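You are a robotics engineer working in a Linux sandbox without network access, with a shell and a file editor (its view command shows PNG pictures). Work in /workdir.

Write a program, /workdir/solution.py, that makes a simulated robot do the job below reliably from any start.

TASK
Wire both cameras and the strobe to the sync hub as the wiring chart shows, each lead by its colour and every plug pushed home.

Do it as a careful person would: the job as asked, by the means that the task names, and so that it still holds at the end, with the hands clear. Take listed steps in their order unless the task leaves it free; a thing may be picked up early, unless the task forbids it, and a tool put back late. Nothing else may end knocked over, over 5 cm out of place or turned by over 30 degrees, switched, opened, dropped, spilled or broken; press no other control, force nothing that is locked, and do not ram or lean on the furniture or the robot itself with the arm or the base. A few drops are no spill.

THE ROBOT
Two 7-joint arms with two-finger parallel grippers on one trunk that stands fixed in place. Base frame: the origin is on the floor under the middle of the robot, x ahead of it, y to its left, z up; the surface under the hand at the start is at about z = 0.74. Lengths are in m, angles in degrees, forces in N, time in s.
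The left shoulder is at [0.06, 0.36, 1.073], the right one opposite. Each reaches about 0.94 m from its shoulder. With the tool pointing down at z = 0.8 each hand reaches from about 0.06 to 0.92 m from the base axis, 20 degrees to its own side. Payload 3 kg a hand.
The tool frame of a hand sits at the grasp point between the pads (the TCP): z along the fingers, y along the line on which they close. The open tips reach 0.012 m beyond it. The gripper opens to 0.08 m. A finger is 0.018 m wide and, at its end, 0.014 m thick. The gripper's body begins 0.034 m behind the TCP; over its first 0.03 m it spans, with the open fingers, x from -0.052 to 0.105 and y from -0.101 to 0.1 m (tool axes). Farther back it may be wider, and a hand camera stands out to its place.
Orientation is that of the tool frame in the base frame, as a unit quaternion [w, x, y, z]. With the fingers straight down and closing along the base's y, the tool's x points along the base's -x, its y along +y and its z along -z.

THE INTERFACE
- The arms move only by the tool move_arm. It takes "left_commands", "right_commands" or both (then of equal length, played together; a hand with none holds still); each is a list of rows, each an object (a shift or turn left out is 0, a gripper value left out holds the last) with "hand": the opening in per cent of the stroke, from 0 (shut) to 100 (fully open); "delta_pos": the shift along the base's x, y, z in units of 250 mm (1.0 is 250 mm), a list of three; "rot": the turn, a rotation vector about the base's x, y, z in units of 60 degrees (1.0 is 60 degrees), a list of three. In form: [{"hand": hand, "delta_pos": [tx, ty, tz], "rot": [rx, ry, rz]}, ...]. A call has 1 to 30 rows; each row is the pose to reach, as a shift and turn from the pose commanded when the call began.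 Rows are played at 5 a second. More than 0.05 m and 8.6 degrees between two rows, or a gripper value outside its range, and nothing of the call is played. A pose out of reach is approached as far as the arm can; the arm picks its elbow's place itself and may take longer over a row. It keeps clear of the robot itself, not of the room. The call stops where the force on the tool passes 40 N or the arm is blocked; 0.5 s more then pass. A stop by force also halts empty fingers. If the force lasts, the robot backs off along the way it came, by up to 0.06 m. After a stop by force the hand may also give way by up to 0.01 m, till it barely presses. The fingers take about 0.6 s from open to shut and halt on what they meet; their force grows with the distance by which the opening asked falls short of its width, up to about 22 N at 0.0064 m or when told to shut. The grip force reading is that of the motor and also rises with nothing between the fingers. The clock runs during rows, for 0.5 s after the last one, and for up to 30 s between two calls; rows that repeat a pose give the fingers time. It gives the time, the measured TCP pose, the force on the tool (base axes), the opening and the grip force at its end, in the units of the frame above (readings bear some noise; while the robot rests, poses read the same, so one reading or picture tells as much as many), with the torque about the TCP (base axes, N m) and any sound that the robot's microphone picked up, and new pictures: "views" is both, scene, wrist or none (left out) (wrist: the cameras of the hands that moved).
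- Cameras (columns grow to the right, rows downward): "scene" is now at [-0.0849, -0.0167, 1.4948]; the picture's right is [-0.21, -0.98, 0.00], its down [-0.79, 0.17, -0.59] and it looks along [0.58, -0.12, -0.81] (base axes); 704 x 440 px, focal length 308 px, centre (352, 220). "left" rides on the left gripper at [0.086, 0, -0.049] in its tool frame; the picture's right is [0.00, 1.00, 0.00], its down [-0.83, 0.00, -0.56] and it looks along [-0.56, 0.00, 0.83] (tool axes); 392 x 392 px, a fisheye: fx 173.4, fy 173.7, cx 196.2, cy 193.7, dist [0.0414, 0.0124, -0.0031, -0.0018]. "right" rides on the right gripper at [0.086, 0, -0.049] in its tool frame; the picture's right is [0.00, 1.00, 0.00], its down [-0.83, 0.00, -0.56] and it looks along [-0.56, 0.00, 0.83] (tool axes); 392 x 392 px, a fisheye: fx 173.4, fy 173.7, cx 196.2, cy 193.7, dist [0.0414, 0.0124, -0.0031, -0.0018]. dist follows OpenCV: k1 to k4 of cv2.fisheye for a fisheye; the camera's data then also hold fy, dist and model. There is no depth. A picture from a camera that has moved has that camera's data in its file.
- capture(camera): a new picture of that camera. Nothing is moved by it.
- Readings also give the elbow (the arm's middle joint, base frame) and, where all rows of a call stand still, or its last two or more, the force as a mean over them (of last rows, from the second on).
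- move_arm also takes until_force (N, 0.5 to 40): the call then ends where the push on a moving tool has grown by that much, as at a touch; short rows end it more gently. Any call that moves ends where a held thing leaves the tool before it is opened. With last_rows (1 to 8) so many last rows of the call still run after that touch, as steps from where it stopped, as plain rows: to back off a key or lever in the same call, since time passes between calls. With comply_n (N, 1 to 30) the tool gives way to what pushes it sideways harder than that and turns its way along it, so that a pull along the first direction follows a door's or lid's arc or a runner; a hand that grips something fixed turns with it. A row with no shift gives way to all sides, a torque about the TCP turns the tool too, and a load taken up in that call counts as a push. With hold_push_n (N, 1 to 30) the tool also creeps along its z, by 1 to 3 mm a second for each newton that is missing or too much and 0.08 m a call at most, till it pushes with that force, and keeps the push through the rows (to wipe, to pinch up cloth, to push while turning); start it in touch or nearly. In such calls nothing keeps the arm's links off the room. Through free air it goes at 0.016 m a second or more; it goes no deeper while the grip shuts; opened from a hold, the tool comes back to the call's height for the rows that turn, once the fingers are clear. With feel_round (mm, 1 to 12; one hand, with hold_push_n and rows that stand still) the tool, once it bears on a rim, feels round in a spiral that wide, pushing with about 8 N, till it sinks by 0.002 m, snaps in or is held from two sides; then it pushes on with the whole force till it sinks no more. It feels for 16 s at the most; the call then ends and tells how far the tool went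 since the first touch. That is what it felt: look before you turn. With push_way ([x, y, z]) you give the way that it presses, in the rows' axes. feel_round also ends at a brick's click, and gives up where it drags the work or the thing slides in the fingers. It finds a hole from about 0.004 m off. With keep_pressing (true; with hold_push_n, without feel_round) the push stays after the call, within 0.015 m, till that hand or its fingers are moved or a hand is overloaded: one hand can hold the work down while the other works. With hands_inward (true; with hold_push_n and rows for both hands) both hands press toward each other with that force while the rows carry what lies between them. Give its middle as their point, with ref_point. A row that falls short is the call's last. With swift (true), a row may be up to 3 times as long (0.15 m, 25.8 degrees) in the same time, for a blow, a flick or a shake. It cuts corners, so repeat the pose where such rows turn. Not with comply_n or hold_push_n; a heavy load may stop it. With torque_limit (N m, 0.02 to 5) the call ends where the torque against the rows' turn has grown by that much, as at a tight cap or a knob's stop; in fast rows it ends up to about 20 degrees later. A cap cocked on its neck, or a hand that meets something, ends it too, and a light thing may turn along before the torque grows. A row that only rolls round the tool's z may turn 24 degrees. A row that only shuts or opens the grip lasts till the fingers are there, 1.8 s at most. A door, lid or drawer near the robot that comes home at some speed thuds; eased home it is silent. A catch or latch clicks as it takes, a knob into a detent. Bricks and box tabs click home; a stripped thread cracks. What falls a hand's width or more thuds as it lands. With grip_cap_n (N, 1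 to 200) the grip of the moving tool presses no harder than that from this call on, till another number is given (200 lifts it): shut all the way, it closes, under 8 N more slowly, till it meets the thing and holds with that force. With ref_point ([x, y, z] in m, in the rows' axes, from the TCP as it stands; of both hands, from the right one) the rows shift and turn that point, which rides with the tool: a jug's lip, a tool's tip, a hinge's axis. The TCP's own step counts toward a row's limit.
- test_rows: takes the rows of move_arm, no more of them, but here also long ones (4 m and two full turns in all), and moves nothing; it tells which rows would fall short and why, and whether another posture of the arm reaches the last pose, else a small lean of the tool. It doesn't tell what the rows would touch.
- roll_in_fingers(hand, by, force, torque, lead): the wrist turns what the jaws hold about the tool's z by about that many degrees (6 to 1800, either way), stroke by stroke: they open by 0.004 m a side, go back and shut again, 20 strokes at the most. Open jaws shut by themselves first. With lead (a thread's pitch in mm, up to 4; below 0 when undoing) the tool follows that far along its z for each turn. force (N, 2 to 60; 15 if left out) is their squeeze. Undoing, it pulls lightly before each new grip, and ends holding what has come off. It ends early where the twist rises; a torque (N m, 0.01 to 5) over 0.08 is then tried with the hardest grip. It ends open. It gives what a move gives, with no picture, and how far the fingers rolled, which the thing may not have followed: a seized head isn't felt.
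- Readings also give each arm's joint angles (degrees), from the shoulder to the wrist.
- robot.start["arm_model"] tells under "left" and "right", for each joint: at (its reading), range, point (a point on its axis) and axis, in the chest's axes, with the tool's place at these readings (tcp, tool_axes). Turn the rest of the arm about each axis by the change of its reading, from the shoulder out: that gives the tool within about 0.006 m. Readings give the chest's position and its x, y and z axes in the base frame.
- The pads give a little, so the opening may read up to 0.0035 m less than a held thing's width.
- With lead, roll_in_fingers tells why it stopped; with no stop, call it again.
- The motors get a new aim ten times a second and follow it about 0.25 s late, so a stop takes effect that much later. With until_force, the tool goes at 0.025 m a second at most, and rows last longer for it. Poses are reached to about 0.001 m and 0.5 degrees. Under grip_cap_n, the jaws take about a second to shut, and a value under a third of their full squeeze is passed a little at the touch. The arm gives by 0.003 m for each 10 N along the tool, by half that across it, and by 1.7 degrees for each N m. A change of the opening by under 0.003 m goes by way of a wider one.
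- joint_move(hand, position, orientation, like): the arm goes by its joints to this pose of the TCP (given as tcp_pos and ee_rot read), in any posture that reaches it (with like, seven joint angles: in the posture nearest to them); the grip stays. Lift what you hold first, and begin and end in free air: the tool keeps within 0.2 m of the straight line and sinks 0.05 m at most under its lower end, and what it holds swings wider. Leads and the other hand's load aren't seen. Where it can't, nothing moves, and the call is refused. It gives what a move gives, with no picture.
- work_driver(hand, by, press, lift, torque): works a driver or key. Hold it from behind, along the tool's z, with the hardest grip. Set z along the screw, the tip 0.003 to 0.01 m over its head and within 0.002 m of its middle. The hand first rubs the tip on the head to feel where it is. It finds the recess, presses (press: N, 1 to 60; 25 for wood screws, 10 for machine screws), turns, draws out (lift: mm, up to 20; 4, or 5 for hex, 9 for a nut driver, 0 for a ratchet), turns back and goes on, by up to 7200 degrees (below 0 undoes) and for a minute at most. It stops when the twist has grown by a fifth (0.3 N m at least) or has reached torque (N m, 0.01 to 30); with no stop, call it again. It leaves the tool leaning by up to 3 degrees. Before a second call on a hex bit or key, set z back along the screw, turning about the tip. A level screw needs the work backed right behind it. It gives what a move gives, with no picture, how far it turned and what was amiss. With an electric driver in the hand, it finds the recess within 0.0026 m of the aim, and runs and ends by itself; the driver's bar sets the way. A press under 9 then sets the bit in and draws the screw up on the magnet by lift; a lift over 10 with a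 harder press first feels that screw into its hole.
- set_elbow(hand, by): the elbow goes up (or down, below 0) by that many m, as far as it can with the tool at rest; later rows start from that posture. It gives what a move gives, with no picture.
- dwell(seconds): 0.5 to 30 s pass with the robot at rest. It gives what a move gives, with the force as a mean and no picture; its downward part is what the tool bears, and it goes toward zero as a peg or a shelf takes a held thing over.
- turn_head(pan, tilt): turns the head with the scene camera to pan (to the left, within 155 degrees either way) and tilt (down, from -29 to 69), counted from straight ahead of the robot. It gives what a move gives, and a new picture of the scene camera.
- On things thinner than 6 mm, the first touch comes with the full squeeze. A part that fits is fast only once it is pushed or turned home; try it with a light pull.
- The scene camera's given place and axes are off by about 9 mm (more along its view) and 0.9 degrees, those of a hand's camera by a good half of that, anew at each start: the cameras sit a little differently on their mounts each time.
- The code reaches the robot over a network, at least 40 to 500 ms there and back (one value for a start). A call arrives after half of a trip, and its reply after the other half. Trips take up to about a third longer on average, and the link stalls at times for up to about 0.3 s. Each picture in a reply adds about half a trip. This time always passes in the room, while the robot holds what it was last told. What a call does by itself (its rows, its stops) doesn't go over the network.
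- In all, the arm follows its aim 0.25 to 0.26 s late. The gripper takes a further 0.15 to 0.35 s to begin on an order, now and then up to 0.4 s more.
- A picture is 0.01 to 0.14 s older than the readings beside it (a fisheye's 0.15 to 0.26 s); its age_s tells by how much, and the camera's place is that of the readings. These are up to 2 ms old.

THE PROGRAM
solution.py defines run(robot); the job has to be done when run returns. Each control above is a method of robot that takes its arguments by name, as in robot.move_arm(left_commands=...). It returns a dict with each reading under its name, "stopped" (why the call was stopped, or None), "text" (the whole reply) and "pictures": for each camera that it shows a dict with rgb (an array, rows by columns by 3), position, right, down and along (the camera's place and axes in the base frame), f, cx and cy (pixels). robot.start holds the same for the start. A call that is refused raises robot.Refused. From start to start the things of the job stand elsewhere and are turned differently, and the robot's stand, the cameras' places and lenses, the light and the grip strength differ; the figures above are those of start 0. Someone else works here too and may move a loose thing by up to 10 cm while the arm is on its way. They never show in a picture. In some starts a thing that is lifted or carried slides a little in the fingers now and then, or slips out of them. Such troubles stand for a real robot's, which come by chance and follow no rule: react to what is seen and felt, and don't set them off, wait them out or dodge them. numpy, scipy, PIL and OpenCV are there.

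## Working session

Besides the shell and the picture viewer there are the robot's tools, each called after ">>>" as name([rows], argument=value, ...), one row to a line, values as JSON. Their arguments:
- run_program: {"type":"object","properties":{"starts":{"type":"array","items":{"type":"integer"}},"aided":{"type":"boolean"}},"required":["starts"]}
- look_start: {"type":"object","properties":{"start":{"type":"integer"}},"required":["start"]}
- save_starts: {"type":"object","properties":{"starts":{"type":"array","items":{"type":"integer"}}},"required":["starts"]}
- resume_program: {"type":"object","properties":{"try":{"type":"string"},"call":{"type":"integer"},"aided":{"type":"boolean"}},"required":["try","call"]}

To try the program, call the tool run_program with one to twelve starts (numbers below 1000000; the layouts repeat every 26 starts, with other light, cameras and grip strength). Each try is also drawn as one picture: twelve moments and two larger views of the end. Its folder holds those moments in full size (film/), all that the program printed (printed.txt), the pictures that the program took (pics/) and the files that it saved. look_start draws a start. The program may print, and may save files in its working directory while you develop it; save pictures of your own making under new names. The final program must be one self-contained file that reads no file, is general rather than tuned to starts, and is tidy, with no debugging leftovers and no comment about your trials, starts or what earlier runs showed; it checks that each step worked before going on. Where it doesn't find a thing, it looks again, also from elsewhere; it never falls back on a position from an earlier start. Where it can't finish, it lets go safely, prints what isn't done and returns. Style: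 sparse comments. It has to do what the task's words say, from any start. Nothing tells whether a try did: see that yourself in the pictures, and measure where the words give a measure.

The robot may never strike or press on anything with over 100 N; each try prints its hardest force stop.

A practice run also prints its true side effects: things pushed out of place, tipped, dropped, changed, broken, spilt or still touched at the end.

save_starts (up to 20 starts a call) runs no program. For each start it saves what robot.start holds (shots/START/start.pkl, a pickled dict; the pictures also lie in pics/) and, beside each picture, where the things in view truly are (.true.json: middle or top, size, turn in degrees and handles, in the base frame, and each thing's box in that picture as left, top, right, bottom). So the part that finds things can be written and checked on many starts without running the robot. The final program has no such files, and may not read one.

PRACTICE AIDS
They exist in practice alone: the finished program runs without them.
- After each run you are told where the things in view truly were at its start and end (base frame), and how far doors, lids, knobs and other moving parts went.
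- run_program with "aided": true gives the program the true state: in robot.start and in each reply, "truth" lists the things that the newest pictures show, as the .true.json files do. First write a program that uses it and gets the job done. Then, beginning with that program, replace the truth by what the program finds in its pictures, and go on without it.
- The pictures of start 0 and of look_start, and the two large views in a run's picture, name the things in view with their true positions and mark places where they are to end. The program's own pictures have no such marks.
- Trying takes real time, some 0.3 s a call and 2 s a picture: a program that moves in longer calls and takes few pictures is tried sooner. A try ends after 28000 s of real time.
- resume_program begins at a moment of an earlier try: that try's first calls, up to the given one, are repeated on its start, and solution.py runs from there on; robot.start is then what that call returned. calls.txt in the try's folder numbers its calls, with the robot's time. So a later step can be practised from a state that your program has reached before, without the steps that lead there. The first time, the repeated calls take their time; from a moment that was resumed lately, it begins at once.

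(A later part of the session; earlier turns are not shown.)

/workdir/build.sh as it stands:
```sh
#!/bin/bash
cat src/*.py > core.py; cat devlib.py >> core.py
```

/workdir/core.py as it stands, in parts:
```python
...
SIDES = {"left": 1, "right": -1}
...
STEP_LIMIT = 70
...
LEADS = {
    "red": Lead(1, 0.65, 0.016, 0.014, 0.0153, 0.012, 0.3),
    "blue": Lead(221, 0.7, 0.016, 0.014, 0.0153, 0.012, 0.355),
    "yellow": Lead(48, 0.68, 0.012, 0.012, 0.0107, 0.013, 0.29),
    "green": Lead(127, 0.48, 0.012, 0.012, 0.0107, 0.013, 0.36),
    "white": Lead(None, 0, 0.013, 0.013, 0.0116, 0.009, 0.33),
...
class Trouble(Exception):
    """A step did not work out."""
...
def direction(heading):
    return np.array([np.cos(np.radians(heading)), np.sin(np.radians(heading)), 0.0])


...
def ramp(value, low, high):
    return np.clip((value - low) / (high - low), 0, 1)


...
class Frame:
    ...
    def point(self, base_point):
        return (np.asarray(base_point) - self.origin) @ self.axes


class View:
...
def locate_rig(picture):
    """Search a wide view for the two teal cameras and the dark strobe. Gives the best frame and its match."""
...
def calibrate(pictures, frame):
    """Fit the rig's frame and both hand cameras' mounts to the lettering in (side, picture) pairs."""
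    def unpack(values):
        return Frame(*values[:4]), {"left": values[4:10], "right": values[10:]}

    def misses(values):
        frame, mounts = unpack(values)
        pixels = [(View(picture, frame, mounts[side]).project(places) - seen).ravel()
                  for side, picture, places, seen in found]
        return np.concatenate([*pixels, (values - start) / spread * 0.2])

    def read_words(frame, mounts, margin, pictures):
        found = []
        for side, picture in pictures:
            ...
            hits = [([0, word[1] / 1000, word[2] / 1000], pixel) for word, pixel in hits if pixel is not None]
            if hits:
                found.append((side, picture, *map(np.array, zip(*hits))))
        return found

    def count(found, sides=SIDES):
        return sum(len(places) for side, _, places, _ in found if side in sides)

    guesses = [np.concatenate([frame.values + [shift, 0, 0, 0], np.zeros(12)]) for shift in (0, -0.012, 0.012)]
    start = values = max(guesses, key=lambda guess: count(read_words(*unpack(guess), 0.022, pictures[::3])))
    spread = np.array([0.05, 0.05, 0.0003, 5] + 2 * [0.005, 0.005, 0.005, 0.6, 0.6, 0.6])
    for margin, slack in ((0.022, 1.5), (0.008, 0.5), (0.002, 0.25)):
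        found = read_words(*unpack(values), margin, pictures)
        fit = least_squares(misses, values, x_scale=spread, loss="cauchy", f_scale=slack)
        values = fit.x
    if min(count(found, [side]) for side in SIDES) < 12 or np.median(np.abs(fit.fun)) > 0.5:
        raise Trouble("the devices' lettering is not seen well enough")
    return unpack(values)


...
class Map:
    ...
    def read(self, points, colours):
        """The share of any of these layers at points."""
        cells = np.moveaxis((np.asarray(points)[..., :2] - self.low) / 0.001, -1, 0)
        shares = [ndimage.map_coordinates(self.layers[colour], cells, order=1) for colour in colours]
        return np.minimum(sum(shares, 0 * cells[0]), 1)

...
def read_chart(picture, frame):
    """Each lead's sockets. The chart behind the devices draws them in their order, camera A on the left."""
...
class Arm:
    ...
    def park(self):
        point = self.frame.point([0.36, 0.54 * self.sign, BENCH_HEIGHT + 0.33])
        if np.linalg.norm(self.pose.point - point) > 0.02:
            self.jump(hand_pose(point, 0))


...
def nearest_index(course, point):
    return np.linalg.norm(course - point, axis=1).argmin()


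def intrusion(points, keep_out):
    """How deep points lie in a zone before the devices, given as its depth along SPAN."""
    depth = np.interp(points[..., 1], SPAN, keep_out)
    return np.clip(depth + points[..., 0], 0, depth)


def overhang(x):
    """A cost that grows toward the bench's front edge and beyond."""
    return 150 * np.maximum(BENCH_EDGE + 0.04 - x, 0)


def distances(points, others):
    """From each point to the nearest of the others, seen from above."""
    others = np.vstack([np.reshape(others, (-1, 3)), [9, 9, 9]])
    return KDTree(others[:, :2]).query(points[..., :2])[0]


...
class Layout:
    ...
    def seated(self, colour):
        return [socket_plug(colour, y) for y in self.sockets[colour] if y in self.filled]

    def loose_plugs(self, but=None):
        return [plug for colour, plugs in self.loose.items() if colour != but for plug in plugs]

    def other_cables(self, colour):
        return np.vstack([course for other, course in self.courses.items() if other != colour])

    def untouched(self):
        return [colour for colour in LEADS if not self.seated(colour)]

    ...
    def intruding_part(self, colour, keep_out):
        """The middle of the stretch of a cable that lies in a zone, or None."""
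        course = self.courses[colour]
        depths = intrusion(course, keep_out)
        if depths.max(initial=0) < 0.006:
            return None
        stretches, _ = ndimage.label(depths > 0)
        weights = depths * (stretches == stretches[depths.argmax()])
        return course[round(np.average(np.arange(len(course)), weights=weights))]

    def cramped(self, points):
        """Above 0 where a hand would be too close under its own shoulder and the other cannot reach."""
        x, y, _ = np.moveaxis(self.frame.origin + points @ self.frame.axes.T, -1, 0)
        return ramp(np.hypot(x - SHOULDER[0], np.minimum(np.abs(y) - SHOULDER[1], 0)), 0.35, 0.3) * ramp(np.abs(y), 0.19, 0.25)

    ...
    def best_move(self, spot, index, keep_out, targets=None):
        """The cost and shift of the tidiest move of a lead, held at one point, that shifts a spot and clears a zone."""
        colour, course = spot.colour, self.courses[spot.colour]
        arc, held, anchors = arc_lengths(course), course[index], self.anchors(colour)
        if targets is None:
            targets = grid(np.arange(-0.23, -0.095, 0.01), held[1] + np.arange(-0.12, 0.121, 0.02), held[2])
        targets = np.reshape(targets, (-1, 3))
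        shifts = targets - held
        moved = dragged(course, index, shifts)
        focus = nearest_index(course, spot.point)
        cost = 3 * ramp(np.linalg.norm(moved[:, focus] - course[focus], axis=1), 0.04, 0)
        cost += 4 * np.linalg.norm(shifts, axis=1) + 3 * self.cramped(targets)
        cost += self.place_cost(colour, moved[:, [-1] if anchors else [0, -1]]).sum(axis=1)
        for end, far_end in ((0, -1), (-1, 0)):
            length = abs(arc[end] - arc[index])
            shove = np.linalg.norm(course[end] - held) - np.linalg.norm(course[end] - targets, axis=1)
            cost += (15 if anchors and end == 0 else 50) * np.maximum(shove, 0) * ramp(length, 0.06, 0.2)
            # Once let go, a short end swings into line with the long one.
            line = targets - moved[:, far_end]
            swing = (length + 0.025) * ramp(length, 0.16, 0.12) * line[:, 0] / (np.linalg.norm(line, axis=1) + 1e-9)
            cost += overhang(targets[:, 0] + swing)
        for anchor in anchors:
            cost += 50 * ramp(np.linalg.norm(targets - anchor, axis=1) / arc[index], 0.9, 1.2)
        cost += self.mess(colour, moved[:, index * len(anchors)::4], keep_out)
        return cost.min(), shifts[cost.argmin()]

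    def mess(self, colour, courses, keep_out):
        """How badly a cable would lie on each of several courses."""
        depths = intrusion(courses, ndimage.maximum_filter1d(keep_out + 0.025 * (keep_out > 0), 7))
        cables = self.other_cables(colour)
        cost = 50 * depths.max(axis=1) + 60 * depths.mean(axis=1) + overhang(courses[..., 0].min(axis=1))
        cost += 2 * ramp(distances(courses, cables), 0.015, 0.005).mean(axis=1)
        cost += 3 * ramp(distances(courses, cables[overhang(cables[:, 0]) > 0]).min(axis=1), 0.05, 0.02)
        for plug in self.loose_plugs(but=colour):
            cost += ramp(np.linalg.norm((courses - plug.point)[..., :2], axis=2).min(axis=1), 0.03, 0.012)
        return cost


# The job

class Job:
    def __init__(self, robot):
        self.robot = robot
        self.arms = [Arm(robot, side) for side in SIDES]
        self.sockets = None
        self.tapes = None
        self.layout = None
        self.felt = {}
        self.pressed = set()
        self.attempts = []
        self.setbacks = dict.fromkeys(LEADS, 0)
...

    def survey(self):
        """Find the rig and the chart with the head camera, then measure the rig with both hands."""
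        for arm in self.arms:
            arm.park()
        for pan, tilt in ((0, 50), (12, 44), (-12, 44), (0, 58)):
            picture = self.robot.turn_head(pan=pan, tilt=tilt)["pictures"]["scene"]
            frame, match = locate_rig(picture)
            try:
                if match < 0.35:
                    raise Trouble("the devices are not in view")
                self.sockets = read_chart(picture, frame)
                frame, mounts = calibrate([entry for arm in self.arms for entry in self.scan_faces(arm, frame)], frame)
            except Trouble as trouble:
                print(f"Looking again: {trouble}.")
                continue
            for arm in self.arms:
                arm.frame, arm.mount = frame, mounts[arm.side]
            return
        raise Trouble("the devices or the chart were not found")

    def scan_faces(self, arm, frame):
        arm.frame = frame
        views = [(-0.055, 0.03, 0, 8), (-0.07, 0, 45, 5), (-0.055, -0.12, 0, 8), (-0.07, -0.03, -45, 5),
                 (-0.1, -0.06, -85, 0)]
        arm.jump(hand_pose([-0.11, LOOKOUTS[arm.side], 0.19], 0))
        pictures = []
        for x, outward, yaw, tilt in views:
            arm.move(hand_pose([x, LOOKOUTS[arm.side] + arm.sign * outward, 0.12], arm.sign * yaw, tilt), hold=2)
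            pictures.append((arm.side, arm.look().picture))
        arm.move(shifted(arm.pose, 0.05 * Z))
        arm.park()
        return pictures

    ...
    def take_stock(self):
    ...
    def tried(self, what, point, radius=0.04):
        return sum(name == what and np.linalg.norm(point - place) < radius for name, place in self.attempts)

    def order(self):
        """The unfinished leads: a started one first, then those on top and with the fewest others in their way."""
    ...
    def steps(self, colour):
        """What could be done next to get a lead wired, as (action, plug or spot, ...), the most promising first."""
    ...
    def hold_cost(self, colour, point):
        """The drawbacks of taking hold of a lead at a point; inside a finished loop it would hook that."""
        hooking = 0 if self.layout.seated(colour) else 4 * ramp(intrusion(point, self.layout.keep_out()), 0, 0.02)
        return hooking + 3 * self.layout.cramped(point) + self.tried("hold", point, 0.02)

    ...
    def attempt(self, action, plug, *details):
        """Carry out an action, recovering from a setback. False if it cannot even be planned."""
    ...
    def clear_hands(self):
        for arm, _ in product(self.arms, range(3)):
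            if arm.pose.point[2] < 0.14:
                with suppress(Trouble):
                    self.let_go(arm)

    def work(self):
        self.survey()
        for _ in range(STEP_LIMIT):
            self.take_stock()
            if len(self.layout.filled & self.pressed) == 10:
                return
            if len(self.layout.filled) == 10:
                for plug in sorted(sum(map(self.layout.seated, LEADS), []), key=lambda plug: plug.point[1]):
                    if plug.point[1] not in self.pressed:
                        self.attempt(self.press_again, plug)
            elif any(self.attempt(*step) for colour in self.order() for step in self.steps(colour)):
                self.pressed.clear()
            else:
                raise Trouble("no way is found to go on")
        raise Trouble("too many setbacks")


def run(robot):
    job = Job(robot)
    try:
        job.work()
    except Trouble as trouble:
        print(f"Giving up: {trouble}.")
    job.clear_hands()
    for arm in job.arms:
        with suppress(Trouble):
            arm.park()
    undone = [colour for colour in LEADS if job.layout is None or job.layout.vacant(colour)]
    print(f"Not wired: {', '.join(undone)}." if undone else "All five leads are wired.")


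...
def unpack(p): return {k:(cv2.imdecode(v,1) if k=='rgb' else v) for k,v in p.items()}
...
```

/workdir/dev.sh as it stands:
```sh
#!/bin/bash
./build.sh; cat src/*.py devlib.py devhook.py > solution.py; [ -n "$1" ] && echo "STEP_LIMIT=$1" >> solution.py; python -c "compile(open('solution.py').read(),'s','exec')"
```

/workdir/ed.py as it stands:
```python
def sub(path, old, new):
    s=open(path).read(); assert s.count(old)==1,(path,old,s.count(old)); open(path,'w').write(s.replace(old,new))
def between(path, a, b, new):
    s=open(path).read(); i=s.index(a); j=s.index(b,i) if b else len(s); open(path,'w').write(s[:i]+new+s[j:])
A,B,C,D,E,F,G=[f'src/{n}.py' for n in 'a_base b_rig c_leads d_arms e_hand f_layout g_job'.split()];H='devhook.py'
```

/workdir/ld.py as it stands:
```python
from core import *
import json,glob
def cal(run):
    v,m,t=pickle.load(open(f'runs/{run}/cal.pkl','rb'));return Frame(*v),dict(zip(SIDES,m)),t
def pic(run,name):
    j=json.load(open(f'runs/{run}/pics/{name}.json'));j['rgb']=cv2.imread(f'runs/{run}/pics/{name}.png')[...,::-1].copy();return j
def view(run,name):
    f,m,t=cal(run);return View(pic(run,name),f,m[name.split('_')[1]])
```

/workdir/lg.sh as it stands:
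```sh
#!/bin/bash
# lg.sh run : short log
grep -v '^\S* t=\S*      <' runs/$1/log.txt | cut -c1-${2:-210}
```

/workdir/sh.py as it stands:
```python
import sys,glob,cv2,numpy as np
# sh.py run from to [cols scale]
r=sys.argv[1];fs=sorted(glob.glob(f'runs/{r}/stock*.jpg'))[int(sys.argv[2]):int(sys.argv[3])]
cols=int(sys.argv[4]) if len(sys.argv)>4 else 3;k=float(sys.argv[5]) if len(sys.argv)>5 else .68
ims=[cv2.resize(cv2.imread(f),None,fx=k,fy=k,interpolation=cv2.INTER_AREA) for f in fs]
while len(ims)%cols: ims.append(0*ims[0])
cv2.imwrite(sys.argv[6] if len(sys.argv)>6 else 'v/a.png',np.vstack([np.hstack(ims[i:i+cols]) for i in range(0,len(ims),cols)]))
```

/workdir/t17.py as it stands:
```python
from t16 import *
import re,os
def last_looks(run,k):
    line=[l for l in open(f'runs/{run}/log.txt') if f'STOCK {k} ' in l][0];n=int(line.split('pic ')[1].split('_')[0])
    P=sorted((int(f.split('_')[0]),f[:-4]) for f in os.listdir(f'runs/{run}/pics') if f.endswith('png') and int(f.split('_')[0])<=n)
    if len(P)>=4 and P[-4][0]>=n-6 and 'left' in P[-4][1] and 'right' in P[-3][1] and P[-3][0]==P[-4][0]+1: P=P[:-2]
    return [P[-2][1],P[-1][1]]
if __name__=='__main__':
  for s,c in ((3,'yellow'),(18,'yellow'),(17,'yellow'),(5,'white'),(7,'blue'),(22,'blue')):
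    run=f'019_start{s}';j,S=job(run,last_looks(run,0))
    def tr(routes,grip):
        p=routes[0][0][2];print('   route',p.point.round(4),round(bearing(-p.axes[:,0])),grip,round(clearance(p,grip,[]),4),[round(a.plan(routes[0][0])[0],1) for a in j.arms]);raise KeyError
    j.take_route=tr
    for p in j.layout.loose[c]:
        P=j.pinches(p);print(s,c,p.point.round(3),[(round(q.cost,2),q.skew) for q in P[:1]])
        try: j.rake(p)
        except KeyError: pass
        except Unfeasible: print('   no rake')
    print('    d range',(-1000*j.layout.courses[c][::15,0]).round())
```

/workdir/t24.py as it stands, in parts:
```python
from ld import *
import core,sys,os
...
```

```bash
cd /workdir && cat t20.py; python - <<'E'
from ed import *
sub(B,'''    guesses = [np.concatenate([frame.values + [shift, 0, 0, 0], np.zeros(12)]) for shift in (0, -0.012, 0.012)]
''','''    shifts = sorted(product(np.linspace(-0.06, 0.06, 11), (-0.025, 0, 0.025)), key=np.linalg.norm)
    guesses = [np.concatenate([frame.values + [*shift, 0, 0], np.zeros(12)]) for shift in shifts]
''')
sub(F,'''        cost += self.mess(colour, moved[:, index * len(anchors)::4], keep_out)
''','''        lying = slice(index * len(anchors), None, 4)
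        cost += self.mess(colour, moved[:, lying], keep_out) + self.ploughing(colour, course[lying], moved[:, lying])
''')
sub(F,'''        cables = self.other_cables(colour)
        cost = 50 * depths.max(axis=1) + 60 * depths.mean(axis=1) + overhang(courses[..., 0].min(axis=1))
        cost += 2 * ramp(distances(courses, cables), 0.015, 0.005).mean(axis=1)
        cost += 3 * ramp(distances(courses, cables[overhang(cables[:, 0]) > 0]).min(axis=1), 0.05, 0.02)
        for plug in self.loose_plugs(but=colour):
            cost += ramp(np.linalg.norm((courses - plug.point)[..., :2], axis=2).min(axis=1), 0.03, 0.012)
        return cost
''','''        cost = 50 * depths.max(axis=1) + 60 * depths.mean(axis=1) + overhang(courses[..., 0].min(axis=1))
        cost += 2 * ramp(distances(courses, self.other_cables(colour)), 0.015, 0.005).mean(axis=1)
        for plug in self.loose_plugs(but=colour):
            cost += ramp(np.linalg.norm((courses - plug.point)[..., :2], axis=2).min(axis=1), 0.03, 0.012)
        return cost

    def ploughing(self, colour, course, moved):
        """The danger that a cable, on its way to each of several courses, shoves loose leads off the bench."""
        cost = np.zeros(len(moved))
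        halfway, travel = (course + moved) / 2, course[:, 0] - moved[..., 0]
        for other in self.untouched():
            points = self.courses[other][::4]
            if other != colour and len(points):
                beside = np.abs(halfway[..., 1:2] - points[:, 1]) < 0.03 + np.abs(halfway - course)[..., 1:2]
                ahead = beside & (points[:, 0] < course[:, :1] + 0.01)
                shove = np.minimum(points[:, 0] - moved[..., :1] + 0.025, travel[..., None])
                outermost = points[:, 0].min()
                cost += 1.5 * (overhang(outermost - np.maximum(ahead * shove, 0).max(axis=(1, 2))) - overhang(outermost))
        return cost
''')
between(G,'    def survey(self):','    def scan_faces','''    def survey(self):
        """Find the rig and the chart with the head camera, then measure the rig with both hands."""
        for arm in self.arms:
            arm.park()
        for pan, tilt in ((0, 50), (12, 44), (-12, 44), (0, 58)):
            picture = self.robot.turn_head(pan=pan, tilt=tilt)["pictures"]["scene"]
            rough, match = locate_rig(picture)
            try:
                if match < 0.35:
                    raise Trouble("the devices are not in view")
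                self.sockets = read_chart(picture, rough)
                return self.measure_rig(rough)
            except Trouble as trouble:
                print(f"Looking again: {trouble}.")
        raise Trouble("the devices or the chart were not found")

    def measure_rig(self, frame):
        for _ in range(3):
            rough = frame
            frame, mounts, words = calibrate([entry for arm in self.arms for entry in self.scan_faces(arm, rough)], rough)
            if words >= 12 and np.linalg.norm(frame.origin - rough.origin) < 0.03:
                for arm in self.arms:
                    arm.frame, arm.mount = frame, mounts[arm.side]
                return
        raise Trouble("the devices cannot be measured")

''')
sub(B,'''    if min(count(found, [side]) for side in SIDES) < 12 or np.median(np.abs(fit.fun)) > 0.5:
        raise Trouble("the devices' lettering is not seen well enough")
    return unpack(values)''','''    if count(found) < 10 or np.median(np.abs(fit.fun)) > 0.5:
        raise Trouble("the devices' lettering is not seen well enough")
    return *unpack(values), min(count(found, [side]) for side in SIDES)''')
sub(B,'''    """Fit the rig's frame and both hand cameras' mounts to the lettering in (side, picture) pairs."""
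''','''    """Fit the rig's frame and both hand cameras' mounts to the lettering in (side, picture) pairs.

    Also gives the number of words on which the less well measured camera rests.
    """
''')
E
./build.sh; time python t24.py 023_start4
```

```text
from t17 import *
def plan(j,S,name,n=3):
    L=j.layout;im=drawstock(S,L);t=time.time();o=j.order();txt=f"{name} {''.join(c[0] for c in o)}"
    class Done(Exception): pass
    cur={}
    def tr(routes,grip):
        if min([a.plan(p)[0] for a in j.arms for p,_ in routes],default=np.inf)==np.inf: cur['x']=cur.get('x',0)+1;raise Unfeasible
        raise Done
    j.take_route=tr
    for nm in('pinch','rake','move_plug'):
        def w(*a,f=getattr(j,nm),nm=nm): cur['a']=(nm,a);return f(*a)
        setattr(j,nm,w)
    try:
        for c in o:
            for s in j.steps(c):
                cur.pop('a',0);txt+=f' {s[0].__name__[:4]}:{s[1].colour[0]}'
                try: s[0](*s[1:])
                except Unfeasible: txt+='x'
    except Done:
        cv2.circle(im,px(s[1].point),8,(255,255,255),1)
        if len(s)>2: drawzone(im,s[2])
        if 'a' in cur:
            nm,a=cur['a'];C=L.courses[s[1].colour]
            p,sh={'pinch':lambda:(a[1].point,a[3].point-a[1].point),'rake':lambda:(a[1].point,a[2]),'move_plug':lambda:(a[0].point,a[1].point-a[0].point)}[nm]()
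            i=np.linalg.norm((C-p)[:,:2],axis=1).argmin();m=dragged(C,i,(sh*[1,1,0])[None])[0]
            cv2.arrowedLine(im,px(p),px(p+sh),(0,0,0),2);cv2.polylines(im,[np.int32([px(q) for q in m])],False,(0,0,0),1);txt+=' '+nm
    txt+=f" x{cur.get('x',0)}";label(im,txt);print(txt,round(time.time()-t,1));return cv2.resize(im,None,fx=.68,fy=.68,interpolation=cv2.INTER_AREA)
def sheet3(ims):
    while len(ims)%3: ims.append(0*ims[0])
    cam.save('v/a.png',np.vstack([np.hstack(ims[i:i+3]) for i in range(0,len(ims),3)]))
if __name__=='__main__':
    ims=[]
    for a in sys.argv[1:]:
        r,s,ks=a.split(':')
        for k in ks.split(','):
            run=f'{r}_start{s}';ims.append(plan(*job(run,last_looks(run,int(k))),f'{s}/{k}'))
    sheet3(ims)
[0.688 0.002 0.74  0.5  ] 0.7414101794362068
{0.022: 99} 96 0.097 [ 0.6447 -0.0018  0.7399  0.0636  0.0017 -0.003  -0.006  -0.0181  0.045  -0.4101 -0.0032 -0.0002 -0.0002 -0.2105  0.1604  0.4581]
{0.022: 99, 0.008: 45} 106 0.092 [ 0.6447 -0.0019  0.7399  0.0775  0.0017 -0.0031 -0.006  -0.0647  0.006  -0.3975 -0.0029  0.0001 -0.0001 -0.1139  0.0657  0.4291]
{0.022: 99, 0.008: 45, 0.002: 45} 106 0.093 [ 0.6447 -0.002   0.7399  0.0762  0.0018 -0.0031 -0.006  -0.0595 -0.0115 -0.3933 -0.0029  0.0001 -0.0001 -0.1055  0.0645  0.446 ]
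(<core.Frame object at 0x7fcc9b167c50>, {'left': array([ 0.00176843, -0.00306563, -0.00603389, -0.0595215 , -0.01151031, -0.39330515]), 'right': array([-0.00288907,  0.00013971, -0.00014083, -0.10550718,  0.06447748,  0.4460392 ])}, 22)
real	0m12.982s
user	0m12.544s
sys	0m0.136s
```

```bash
cd /workdir && python t20.py 023:18:8,12,13 021:20:0 021:24:6 021:12:4 021:2:3 021:19:0,1
```

```text
18/8 wgb draw:b pinch x0 2.6
18/12 wg draw:w pinch x0 1.7
18/13 wg draw:w move_plug x0 1.3
20/0 ywrgb draw:y pinch x0 4.7
24/6 ygwb draw:w move_plug x0 1.7
12/4 wrbg draw:b pinch x0 3.5
2/3 gyrbw draw:b pinch x0 3.2
19/0 ybrwg draw:w pinch x0 2.9
19/1 ybrgw draw:y rake x0 4.5
```

View /workdir/v/a.png

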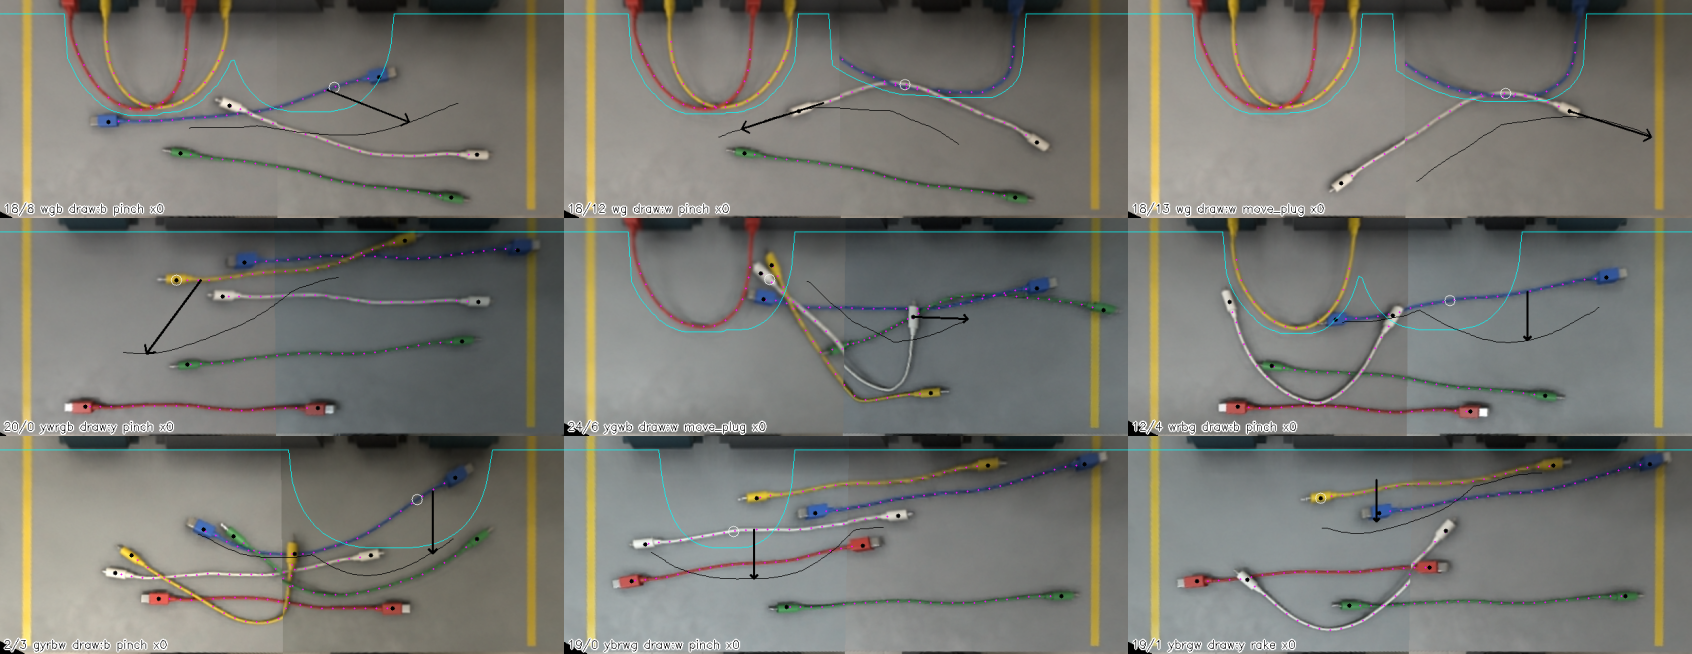

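```bash
cd /workdir && ls runs/023_start20 | head -40 | tr '\n' ' '; ls runs/023_start20/film | tr '\n' ' '; ./lg.sh 023_start20 150 | grep -v "STOCK\|press \|text\|centred\|sight" | head -70
```

```text
cal.pkl calls.txt closes.pkl courses.pkl film film.png log.txt pics printed.txt solution.py stock00.jpg stock01.jpg stock02.jpg stock03.jpg stock04.jpg stock05.jpg stock06.jpg stock07.jpg stock08.jpg stock09.jpg stock10.jpg stock11.jpg stock12.jpg stock13.jpg stock14.jpg stock15.jpg stock16.jpg stock17.jpg stock18.jpg stock19.jpg 00_0s.png 01_38s.png 02_76s.png 03_123s.png 04_199s.png 05_285s.png 06_368s.png 07_523s.png 08_719s.png 09_940s.png 10_1044s.png 11_1145s.png [33 t=60] draw_out <yellow [-0.072  0.1    0.006] h90 p0 s1.18> .
[33 t=60] pinch yellow P([-0.072  0.064  0.012] yaw30) 0.056176914536239776 P([-0.18   0.144  0.03 ] yaw90)
[39 t=86]   TROUBLE set_down something is in the way at the yellow cable right 0.0559 P([-0.0709  0.0626  0.0206] yaw30) F [-0.6  0.4  0.7] [39.5 57.7
[45 t=95] draw_out <yellow [-0.016 -0.238  0.006] h-70 p0 s1.17> .
[45 t=95] pinch yellow P([-0.072  0.064  0.012] yaw30) 0.056176914536239776 P([-0.17   0.164  0.03 ] yaw90)
[51 t=119]   TROUBLE set_down something is in the way at the yellow cable right 0.0562 P([-0.0716  0.0644  0.02  ] yaw30) F [ 0.2 -0.4  0.9] [39.3 58.
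[57 t=128] draw_out <yellow [-0.072  0.1    0.006] h90 p0 s1.20> .
[57 t=128] pinch yellow P([-0.0595 -0.103   0.0138] yaw-20) 0.056176914536239776 P([-0.2127 -0.083   0.0318] yaw-80)
[63 t=151]   down left P([-0.0595 -0.103   0.0138] yaw-20) open 0.0561 off [ 0.7 -0.2  0.3]
[71 t=174] draw_out <blue [-0.0298 -0.118   0.002 ] h0 p0 s1.00> .
[71 t=174] move_plug <blue [-0.028 -0.424  0.006] h-90 p0 s1.15> <blue [-0.2308 -0.424   0.007 ] h-90 p0 s1.00>
[80 t=204]   gripped right 0.0155 G(f1 l6 [-0.0046 -0.      0.0078])
[81 t=216] lay_down right P([-0.2308 -0.4194  0.0148] yaw90)
[89 t=232] draw_out <blue [-0.0801 -0.116   0.002 ] h0 p0 s1.00> .
[89 t=232] pinch blue P([-0.0764 -0.106   0.012 ] yaw29) 0.0324632735438461 P([-0.16  -0.026  0.03 ] yaw69)
[95 t=253]   down right P([-0.0764 -0.106   0.012 ] yaw29) open 0.0323 off [-0.4 -0.7  0.2]
[103 t=274] draw_out <white [-0.098  0.032  0.006] h80 p0 s1.09> .
[103 t=274] pinch white P([-0.1062 -0.3     0.012 ] yaw-84) 0.013999999999999999 P([-0.13 -0.36  0.03] yaw-84)
[110 t=297]   down right P([-0.1082 -0.3002  0.012 ] yaw-84) open 0.0139 off [0.4 0.2 0.4]
[118 t=315] plug_in <white [-0.104 -0.03   0.006] h80 p0 s1.00>
[127 t=341]   gripped left 0.0114 G(f1 l6 [-0.0042 -0.      0.0084])
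[131 t=355]   push True off [ 0.7 -0.4  0.8] open 0.0114
[137 t=367] draw_out <white [-0.134 -0.302  0.006] h-90 p0 s1.09> .
[137 t=367] pinch white P([-0.1324 -0.264   0.012 ] yaw-84) 0.013999999999999999 P([-0.13  -0.224  0.047] yaw-84)
[143 t=388]   down left P([-0.1354 -0.2643  0.012 ] yaw-84) open 0.0136 off [0.1 0.2 0.9]
[151 t=404] plug_in <white [-0.124 -0.264  0.006] h-70 p0 s1.14>
[160 t=430]   gripped right 0.0114 G(f1 l6 [-0.0032  0.      0.0093])
[164 t=445]   push True off [-0.6 -0.4  1.3] open 0.0114
[170 t=457] plug_in <blue [-0.21  -0.382  0.006] h-110 p0 s1.22>
[179 t=481]   gripped right 0.0155 G(f1 l6 [-0.0041 -0.      0.0084])
[183 t=503]   push True off [-0.8 -0.6 -0.2] open 0.0155
[189 t=515] plug_in <blue [-0.146  0.022  0.006] h70 p0 s1.19>
[198 t=539]   gripped right 0.0152 G(f0 l6 [-0.0034 -0.      0.0086])
[202 t=559]   push True off [ 0.1 -0.9  0.2] open 0.0152
[208 t=568] plug_in <red [-0.26  -0.108  0.006] h-90 p0 s1.21>
[217 t=593]   gripped left 0.0156 G(f0 l6 [-0.0034  0.      0.0076])
[221 t=616]   push True off [ 0.2 -0.7  0.3] open 0.0156
[227 t=625] plug_in <red [-0.264  0.28   0.006] h110 p0 s1.12>
[236 t=650]   gripped left 0.0154 G(f1 l6 [-0.0045 -0.      0.008 ])
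[240 t=673]   push True off [ 1.4 -0.6 -0.2] open 0.0153
[246 t=685] plug_in <yellow [-0.114  0.084  0.006] h40 p0 s1.17>
[255 t=710]   gripped left 0.0107 G(f1 l6 [-0.0038  0.      0.0081])
[259 t=736]   push True off [-1.5 -0.2 -1.3] open 0.0107
[265 t=748] plug_in <yellow [-0.174 -0.062  0.006] h-90 p0 s1.18>
[274 t=772]   gripped left 0.0109 G(f0 l6 [-0.0034  0.      0.0095])
[278 t=794]   push True off [ 2.5 -0.8  1.7] open 0.0109
[284 t=802] plug_in <green [-0.164 -0.32   0.006] h-90 p0 s1.06>
[293 t=826]   gripped right 0.0109 G(f1 l6 [-0.0049  0.      0.0093])
[297 t=848]   push True off [ 0.2 -0.1  0.6] open 0.011
[303 t=860] plug_in <green [-0.192 -0.024  0.006] h90 p0 s1.00>
[312 t=883]   gripped right 0.0105 G(f0 l6 [-0.004  -0.      0.0089])
[316 t=905]   push True off [ 0.2 -0.6 -0.7] open 0.0106
[322 t=915] press_again <green [-0.0145 -0.337   0.04  ] h0 p0 s1.00>
[330 t=938] press_again <blue [-0.0145 -0.293   0.04  ] h0 p0 s1.00>
[337 t=955] press_again <white [-0.0145 -0.195   0.04  ] h0 p0 s1.00>
[344 t=975] press_again <green [-0.0145 -0.09    0.04  ] h0 p0 s1.00>
[351 t=995] press_again <blue [-0.0145 -0.045   0.04  ] h0 p0 s1.00>
[359 t=1017] press_again <white [-0.0145  0.      0.04  ] h0 p0 s1.00>
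[366 t=1037] press_again <yellow [-0.0145  0.045   0.04  ] h0 p0 s1.00>
[373 t=1053] press_again <red [-0.0145  0.09    0.04  ] h0 p0 s1.00>
[380 t=1068] press_again <yellow [-0.0145  0.193   0.04  ] h0 p0 s1.00>
[387 t=1085] press_again <red [-0.0145  0.237   0.04  ] h0 p0 s1.00>
[398 t=1108] press_again <yellow [-0.0145  0.193   0.04  ] h0 p0 s1.00>
[412 t=1144] FINAL red [-12.2 236.6  40. ] 0 0
[412 t=1144] FINAL yellow [ -9.8 192.6  40. ] 179 1
[412 t=1144] FINAL red [-13.5  89.6  40. ] 0 0
[412 t=1144] FINAL yellow [-10.1  44.7  40. ] -179 0
[412 t=1144] FINAL white [-13.1  -0.4  40. ] 0 0
[412 t=1144] FINAL blue [-12.7 -45.4  40. ] 0 0
[412 t=1144] FINAL green [-13.3 -90.4  40. ] 0 1
```

View /workdir/runs/023_start20/film.png

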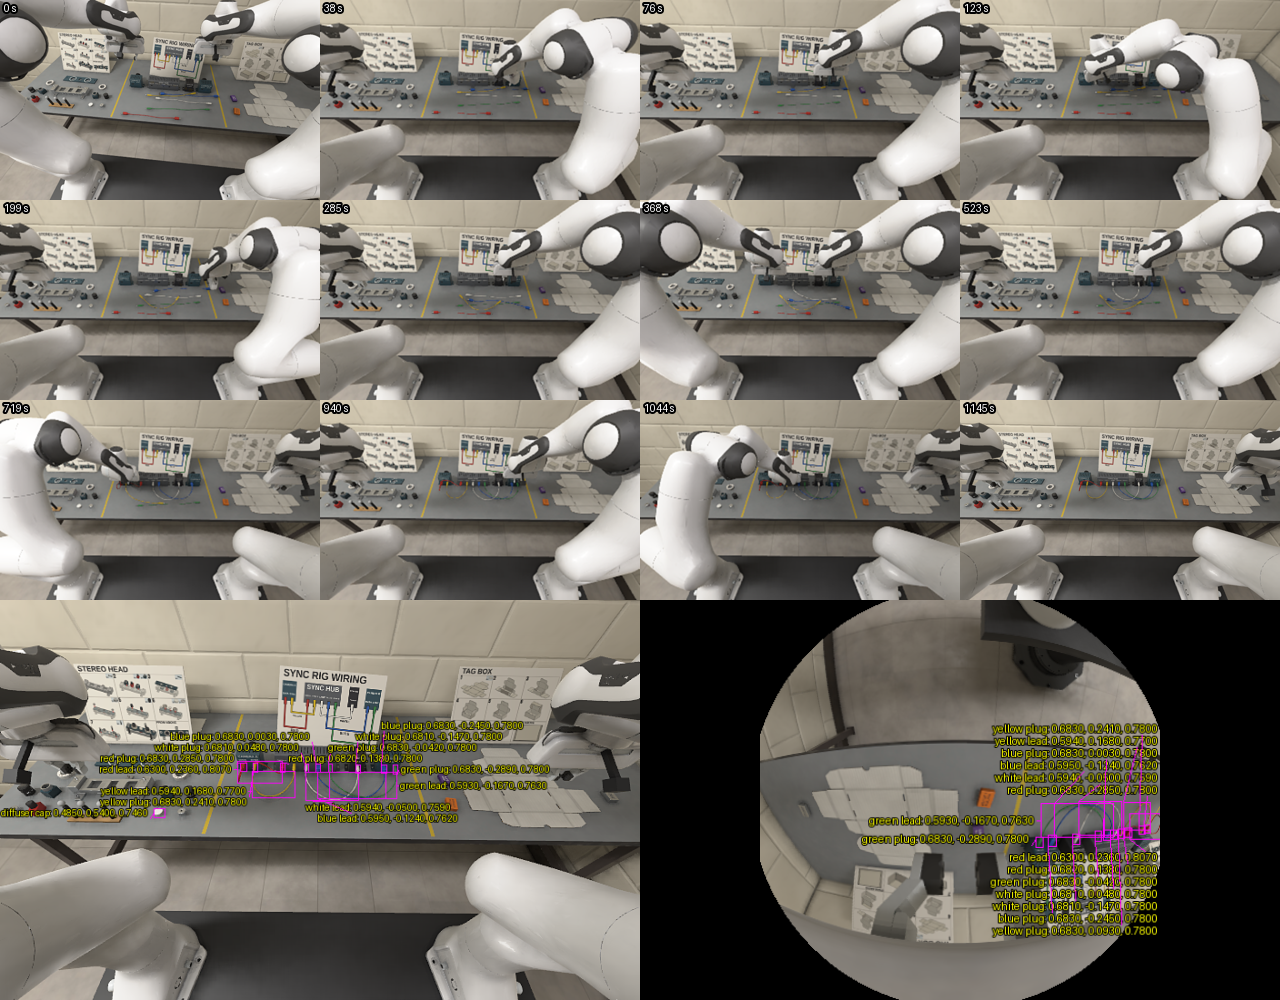

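```bash
cd /workdir && python sh.py 023_start20 11 20 3 0.6 v/b.png; ls runs/023_start20/pics | tail -12 | tr '\n' ' '; grep -n "STOCK 1[6-9]" -A3 runs/023_start20/log.txt | head -30; grep "t=110[0-9]\|t=106\|t=107\|t=108\|t=11[12]" runs/023_start20/log.txt
```

```text
369_right.json 369_right.png 448_left.json 448_left.png 449_right.json 449_right.png 460_left.json 460_left.png 461_right.json 461_right.png 464_scene.json 464_scene.png 223:[303 t=860] STOCK 16 home 9 3.4s pic 349_right
224-[303 t=860]      <green [-0.192 -0.024  0.006] h90 p0 s1.00> err [ 0.5 -0.4  0. ] -5
225-[303 t=860] plug_in <green [-0.192 -0.024  0.006] h90 p0 s1.00>
226-[309 t=874]   sight <green [-0.1925 -0.0253  0.006 ] h95 p0 s0.91> err(along,across,up) [-1.7  0.2  0. ] h 0.2 p 0.4
--
231:[322 t=915] STOCK 17 home 10 2.6s pic 369_right
232-[322 t=915] press_again <green [-0.0145 -0.337   0.04  ] h0 p0 s1.00>
233-[328 t=933]    press {} False [ 0.2  0.2 -0.5]
234-[330 t=938] press_again <blue [-0.0145 -0.293   0.04  ] h0 p0 s1.00>
--
252:[398 t=1108] STOCK 18 home 10 2.8s pic 449_right
253-[398 t=1108] press_again <yellow [-0.0145  0.193   0.04  ] h0 p0 s1.00>
254-[404 t=1126]    press {} False [ 0.3 -0.1 -0.1]
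255:[410 t=1135] STOCK 19 home 10 2.6s pic 461_right
256-[412 t=1144] FINAL red [-12.2 236.6  40. ] 0 0
257-[412 t=1144] FINAL yellow [ -9.8 192.6  40. ] 179 1
258-[412 t=1144] FINAL red [-13.5  89.6  40. ] 0 0
[378 t=1064]    press {} False [ 1.2 -0.3 -0.1]
[380 t=1068] press_again <yellow [-0.0145  0.193   0.04  ] h0 p0 s1.00>
[385 t=1080]    press {} False [ 1.7 -0.2 -0.3]
[387 t=1085] press_again <red [-0.0145  0.237   0.04  ] h0 p0 s1.00>
[398 t=1108] STOCK 18 home 10 2.8s pic 449_right
[398 t=1108] press_again <yellow [-0.0145  0.193   0.04  ] h0 p0 s1.00>
[404 t=1126]    press {} False [ 0.3 -0.1 -0.1]
```

View /workdir/v/b.png

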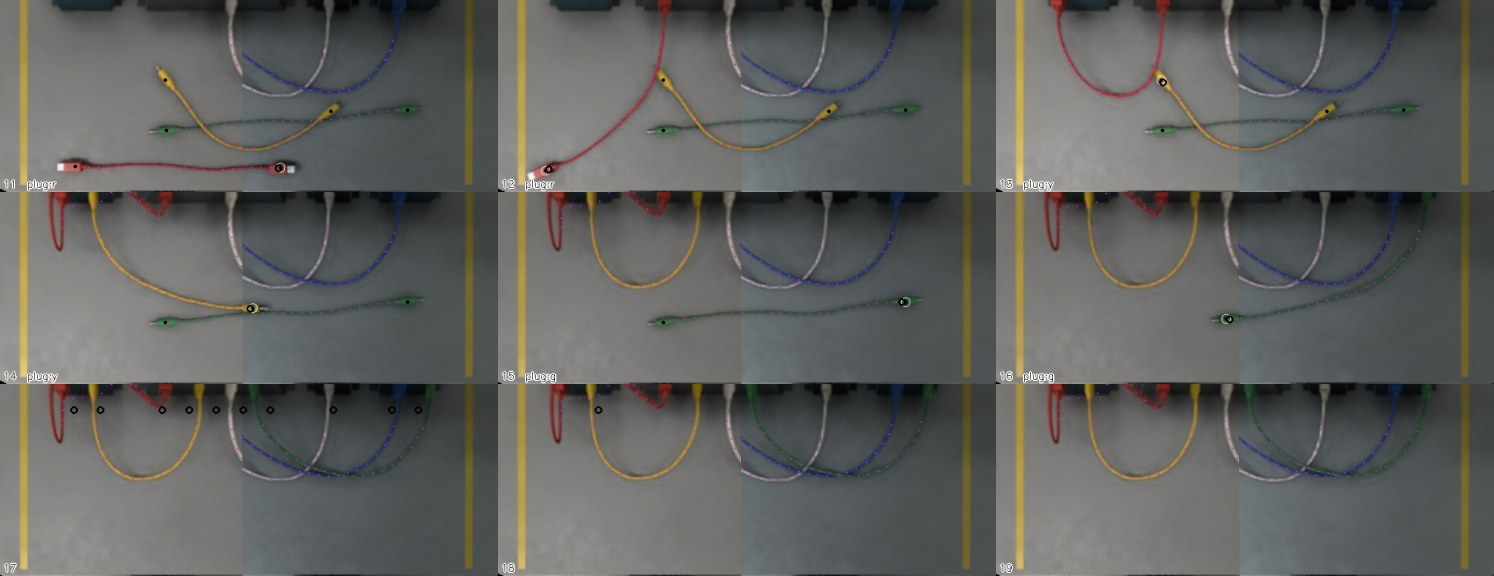

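```bash
cd /workdir && python - <<'E'
from ed import *
sub(F,'''    def other_cables(self, colour):
        return np.vstack([course for other, course in self.courses.items() if other != colour])
''','''    def tips(self, colour):
        return [plug.point + along * direction(plug.heading) for plug in self.loose[colour] for along in (0.012, 0.025)]

    def other_leads(self, colour):
        return np.vstack([np.vstack([self.courses[other], *self.tips(other)]) for other in LEADS if other != colour])
''')
s=open(F).read().replace('other_cables','other_leads');open(F,'w').write(s)
s=open(G).read().replace('other_cables','other_leads');open(G,'w').write(s)
sub(F,'''        """The middle of the stretch of a cable that lies in a zone, or None."""
        course = self.courses[colour]
        depths = intrusion(course, keep_out)
        if depths.max(initial=0) < 0.006:
''','''        """The middle of the stretch of a lead that lies in a zone, or None."""
        course = self.courses[colour]
        depths = intrusion(course, keep_out)
        for tip in self.tips(colour) if len(course) else []:
            end = nearest_index(course, tip)
            depths[end] = max(depths[end], intrusion(tip, keep_out) - 0.005)
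        if depths.max(initial=0) < 0.006:
''')
sub(G,'''self.layout.cramped(point) + self.tried("hold", point, 0.02)''','''self.layout.cramped(point) + 2 * self.tried("hold", point, 0.02)''')
between(G,'    def work(self):','def run(robot)','''    def advance(self):
        """Look the bench over and take the next step. False once nothing is left to do."""
        self.take_stock()
        if any(map(self.layout.vacant, LEADS)):
            self.pressed.clear()
            if not any(self.attempt(*step) for colour in self.order() for step in self.steps(colour)):
                raise Trouble("no way is found to go on")
            return True
        plugs = [plug for colour in LEADS for plug in self.layout.seated(colour) if plug.point[1] not in self.pressed]
        for plug in sorted(plugs, key=lambda plug: plug.point[1]):
            self.attempt(self.press_again, plug)
        return bool(plugs)

    def work(self):
        self.survey()
        stalls = 0
        for _ in range(STEP_LIMIT):
            try:
                if not self.advance():
                    return
                stalls = 0
            except Trouble as trouble:
                stalls += 1
                if stalls > 2:
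                    raise
                print(f"Looking again: {trouble}.")
                self.withdraw()
        raise Trouble("the job takes too many steps")

    def withdraw(self):
        self.clear_hands()
        for arm in self.arms:
            with suppress(Trouble):
                arm.park()


''')
sub(G,'''    job.clear_hands()
    for arm in job.arms:
        with suppress(Trouble):
            arm.park()
    undone''','''    job.withdraw()
    undone''')
E
grep -n "other_cables" *.py | head -3; ./build.sh; python t20.py 023:20:11,13 023:20:0 && ./dev.sh 45
```

```text
core.py:955:    def other_cables(self, colour):
core.py:1029:        cost = ramp(distances(points, self.other_cables(colour)), 0.035, 0.01)
core.py:1094:        cost += 2 * ramp(distances(courses, self.other_cables(colour)), 0.015, 0.005).mean(axis=1)
20/11 yrg plug:y x0 0.9
20/13 yg draw:y pinch x0 1.5
20/0 ywrgb draw:w pinch x0 3.5
```

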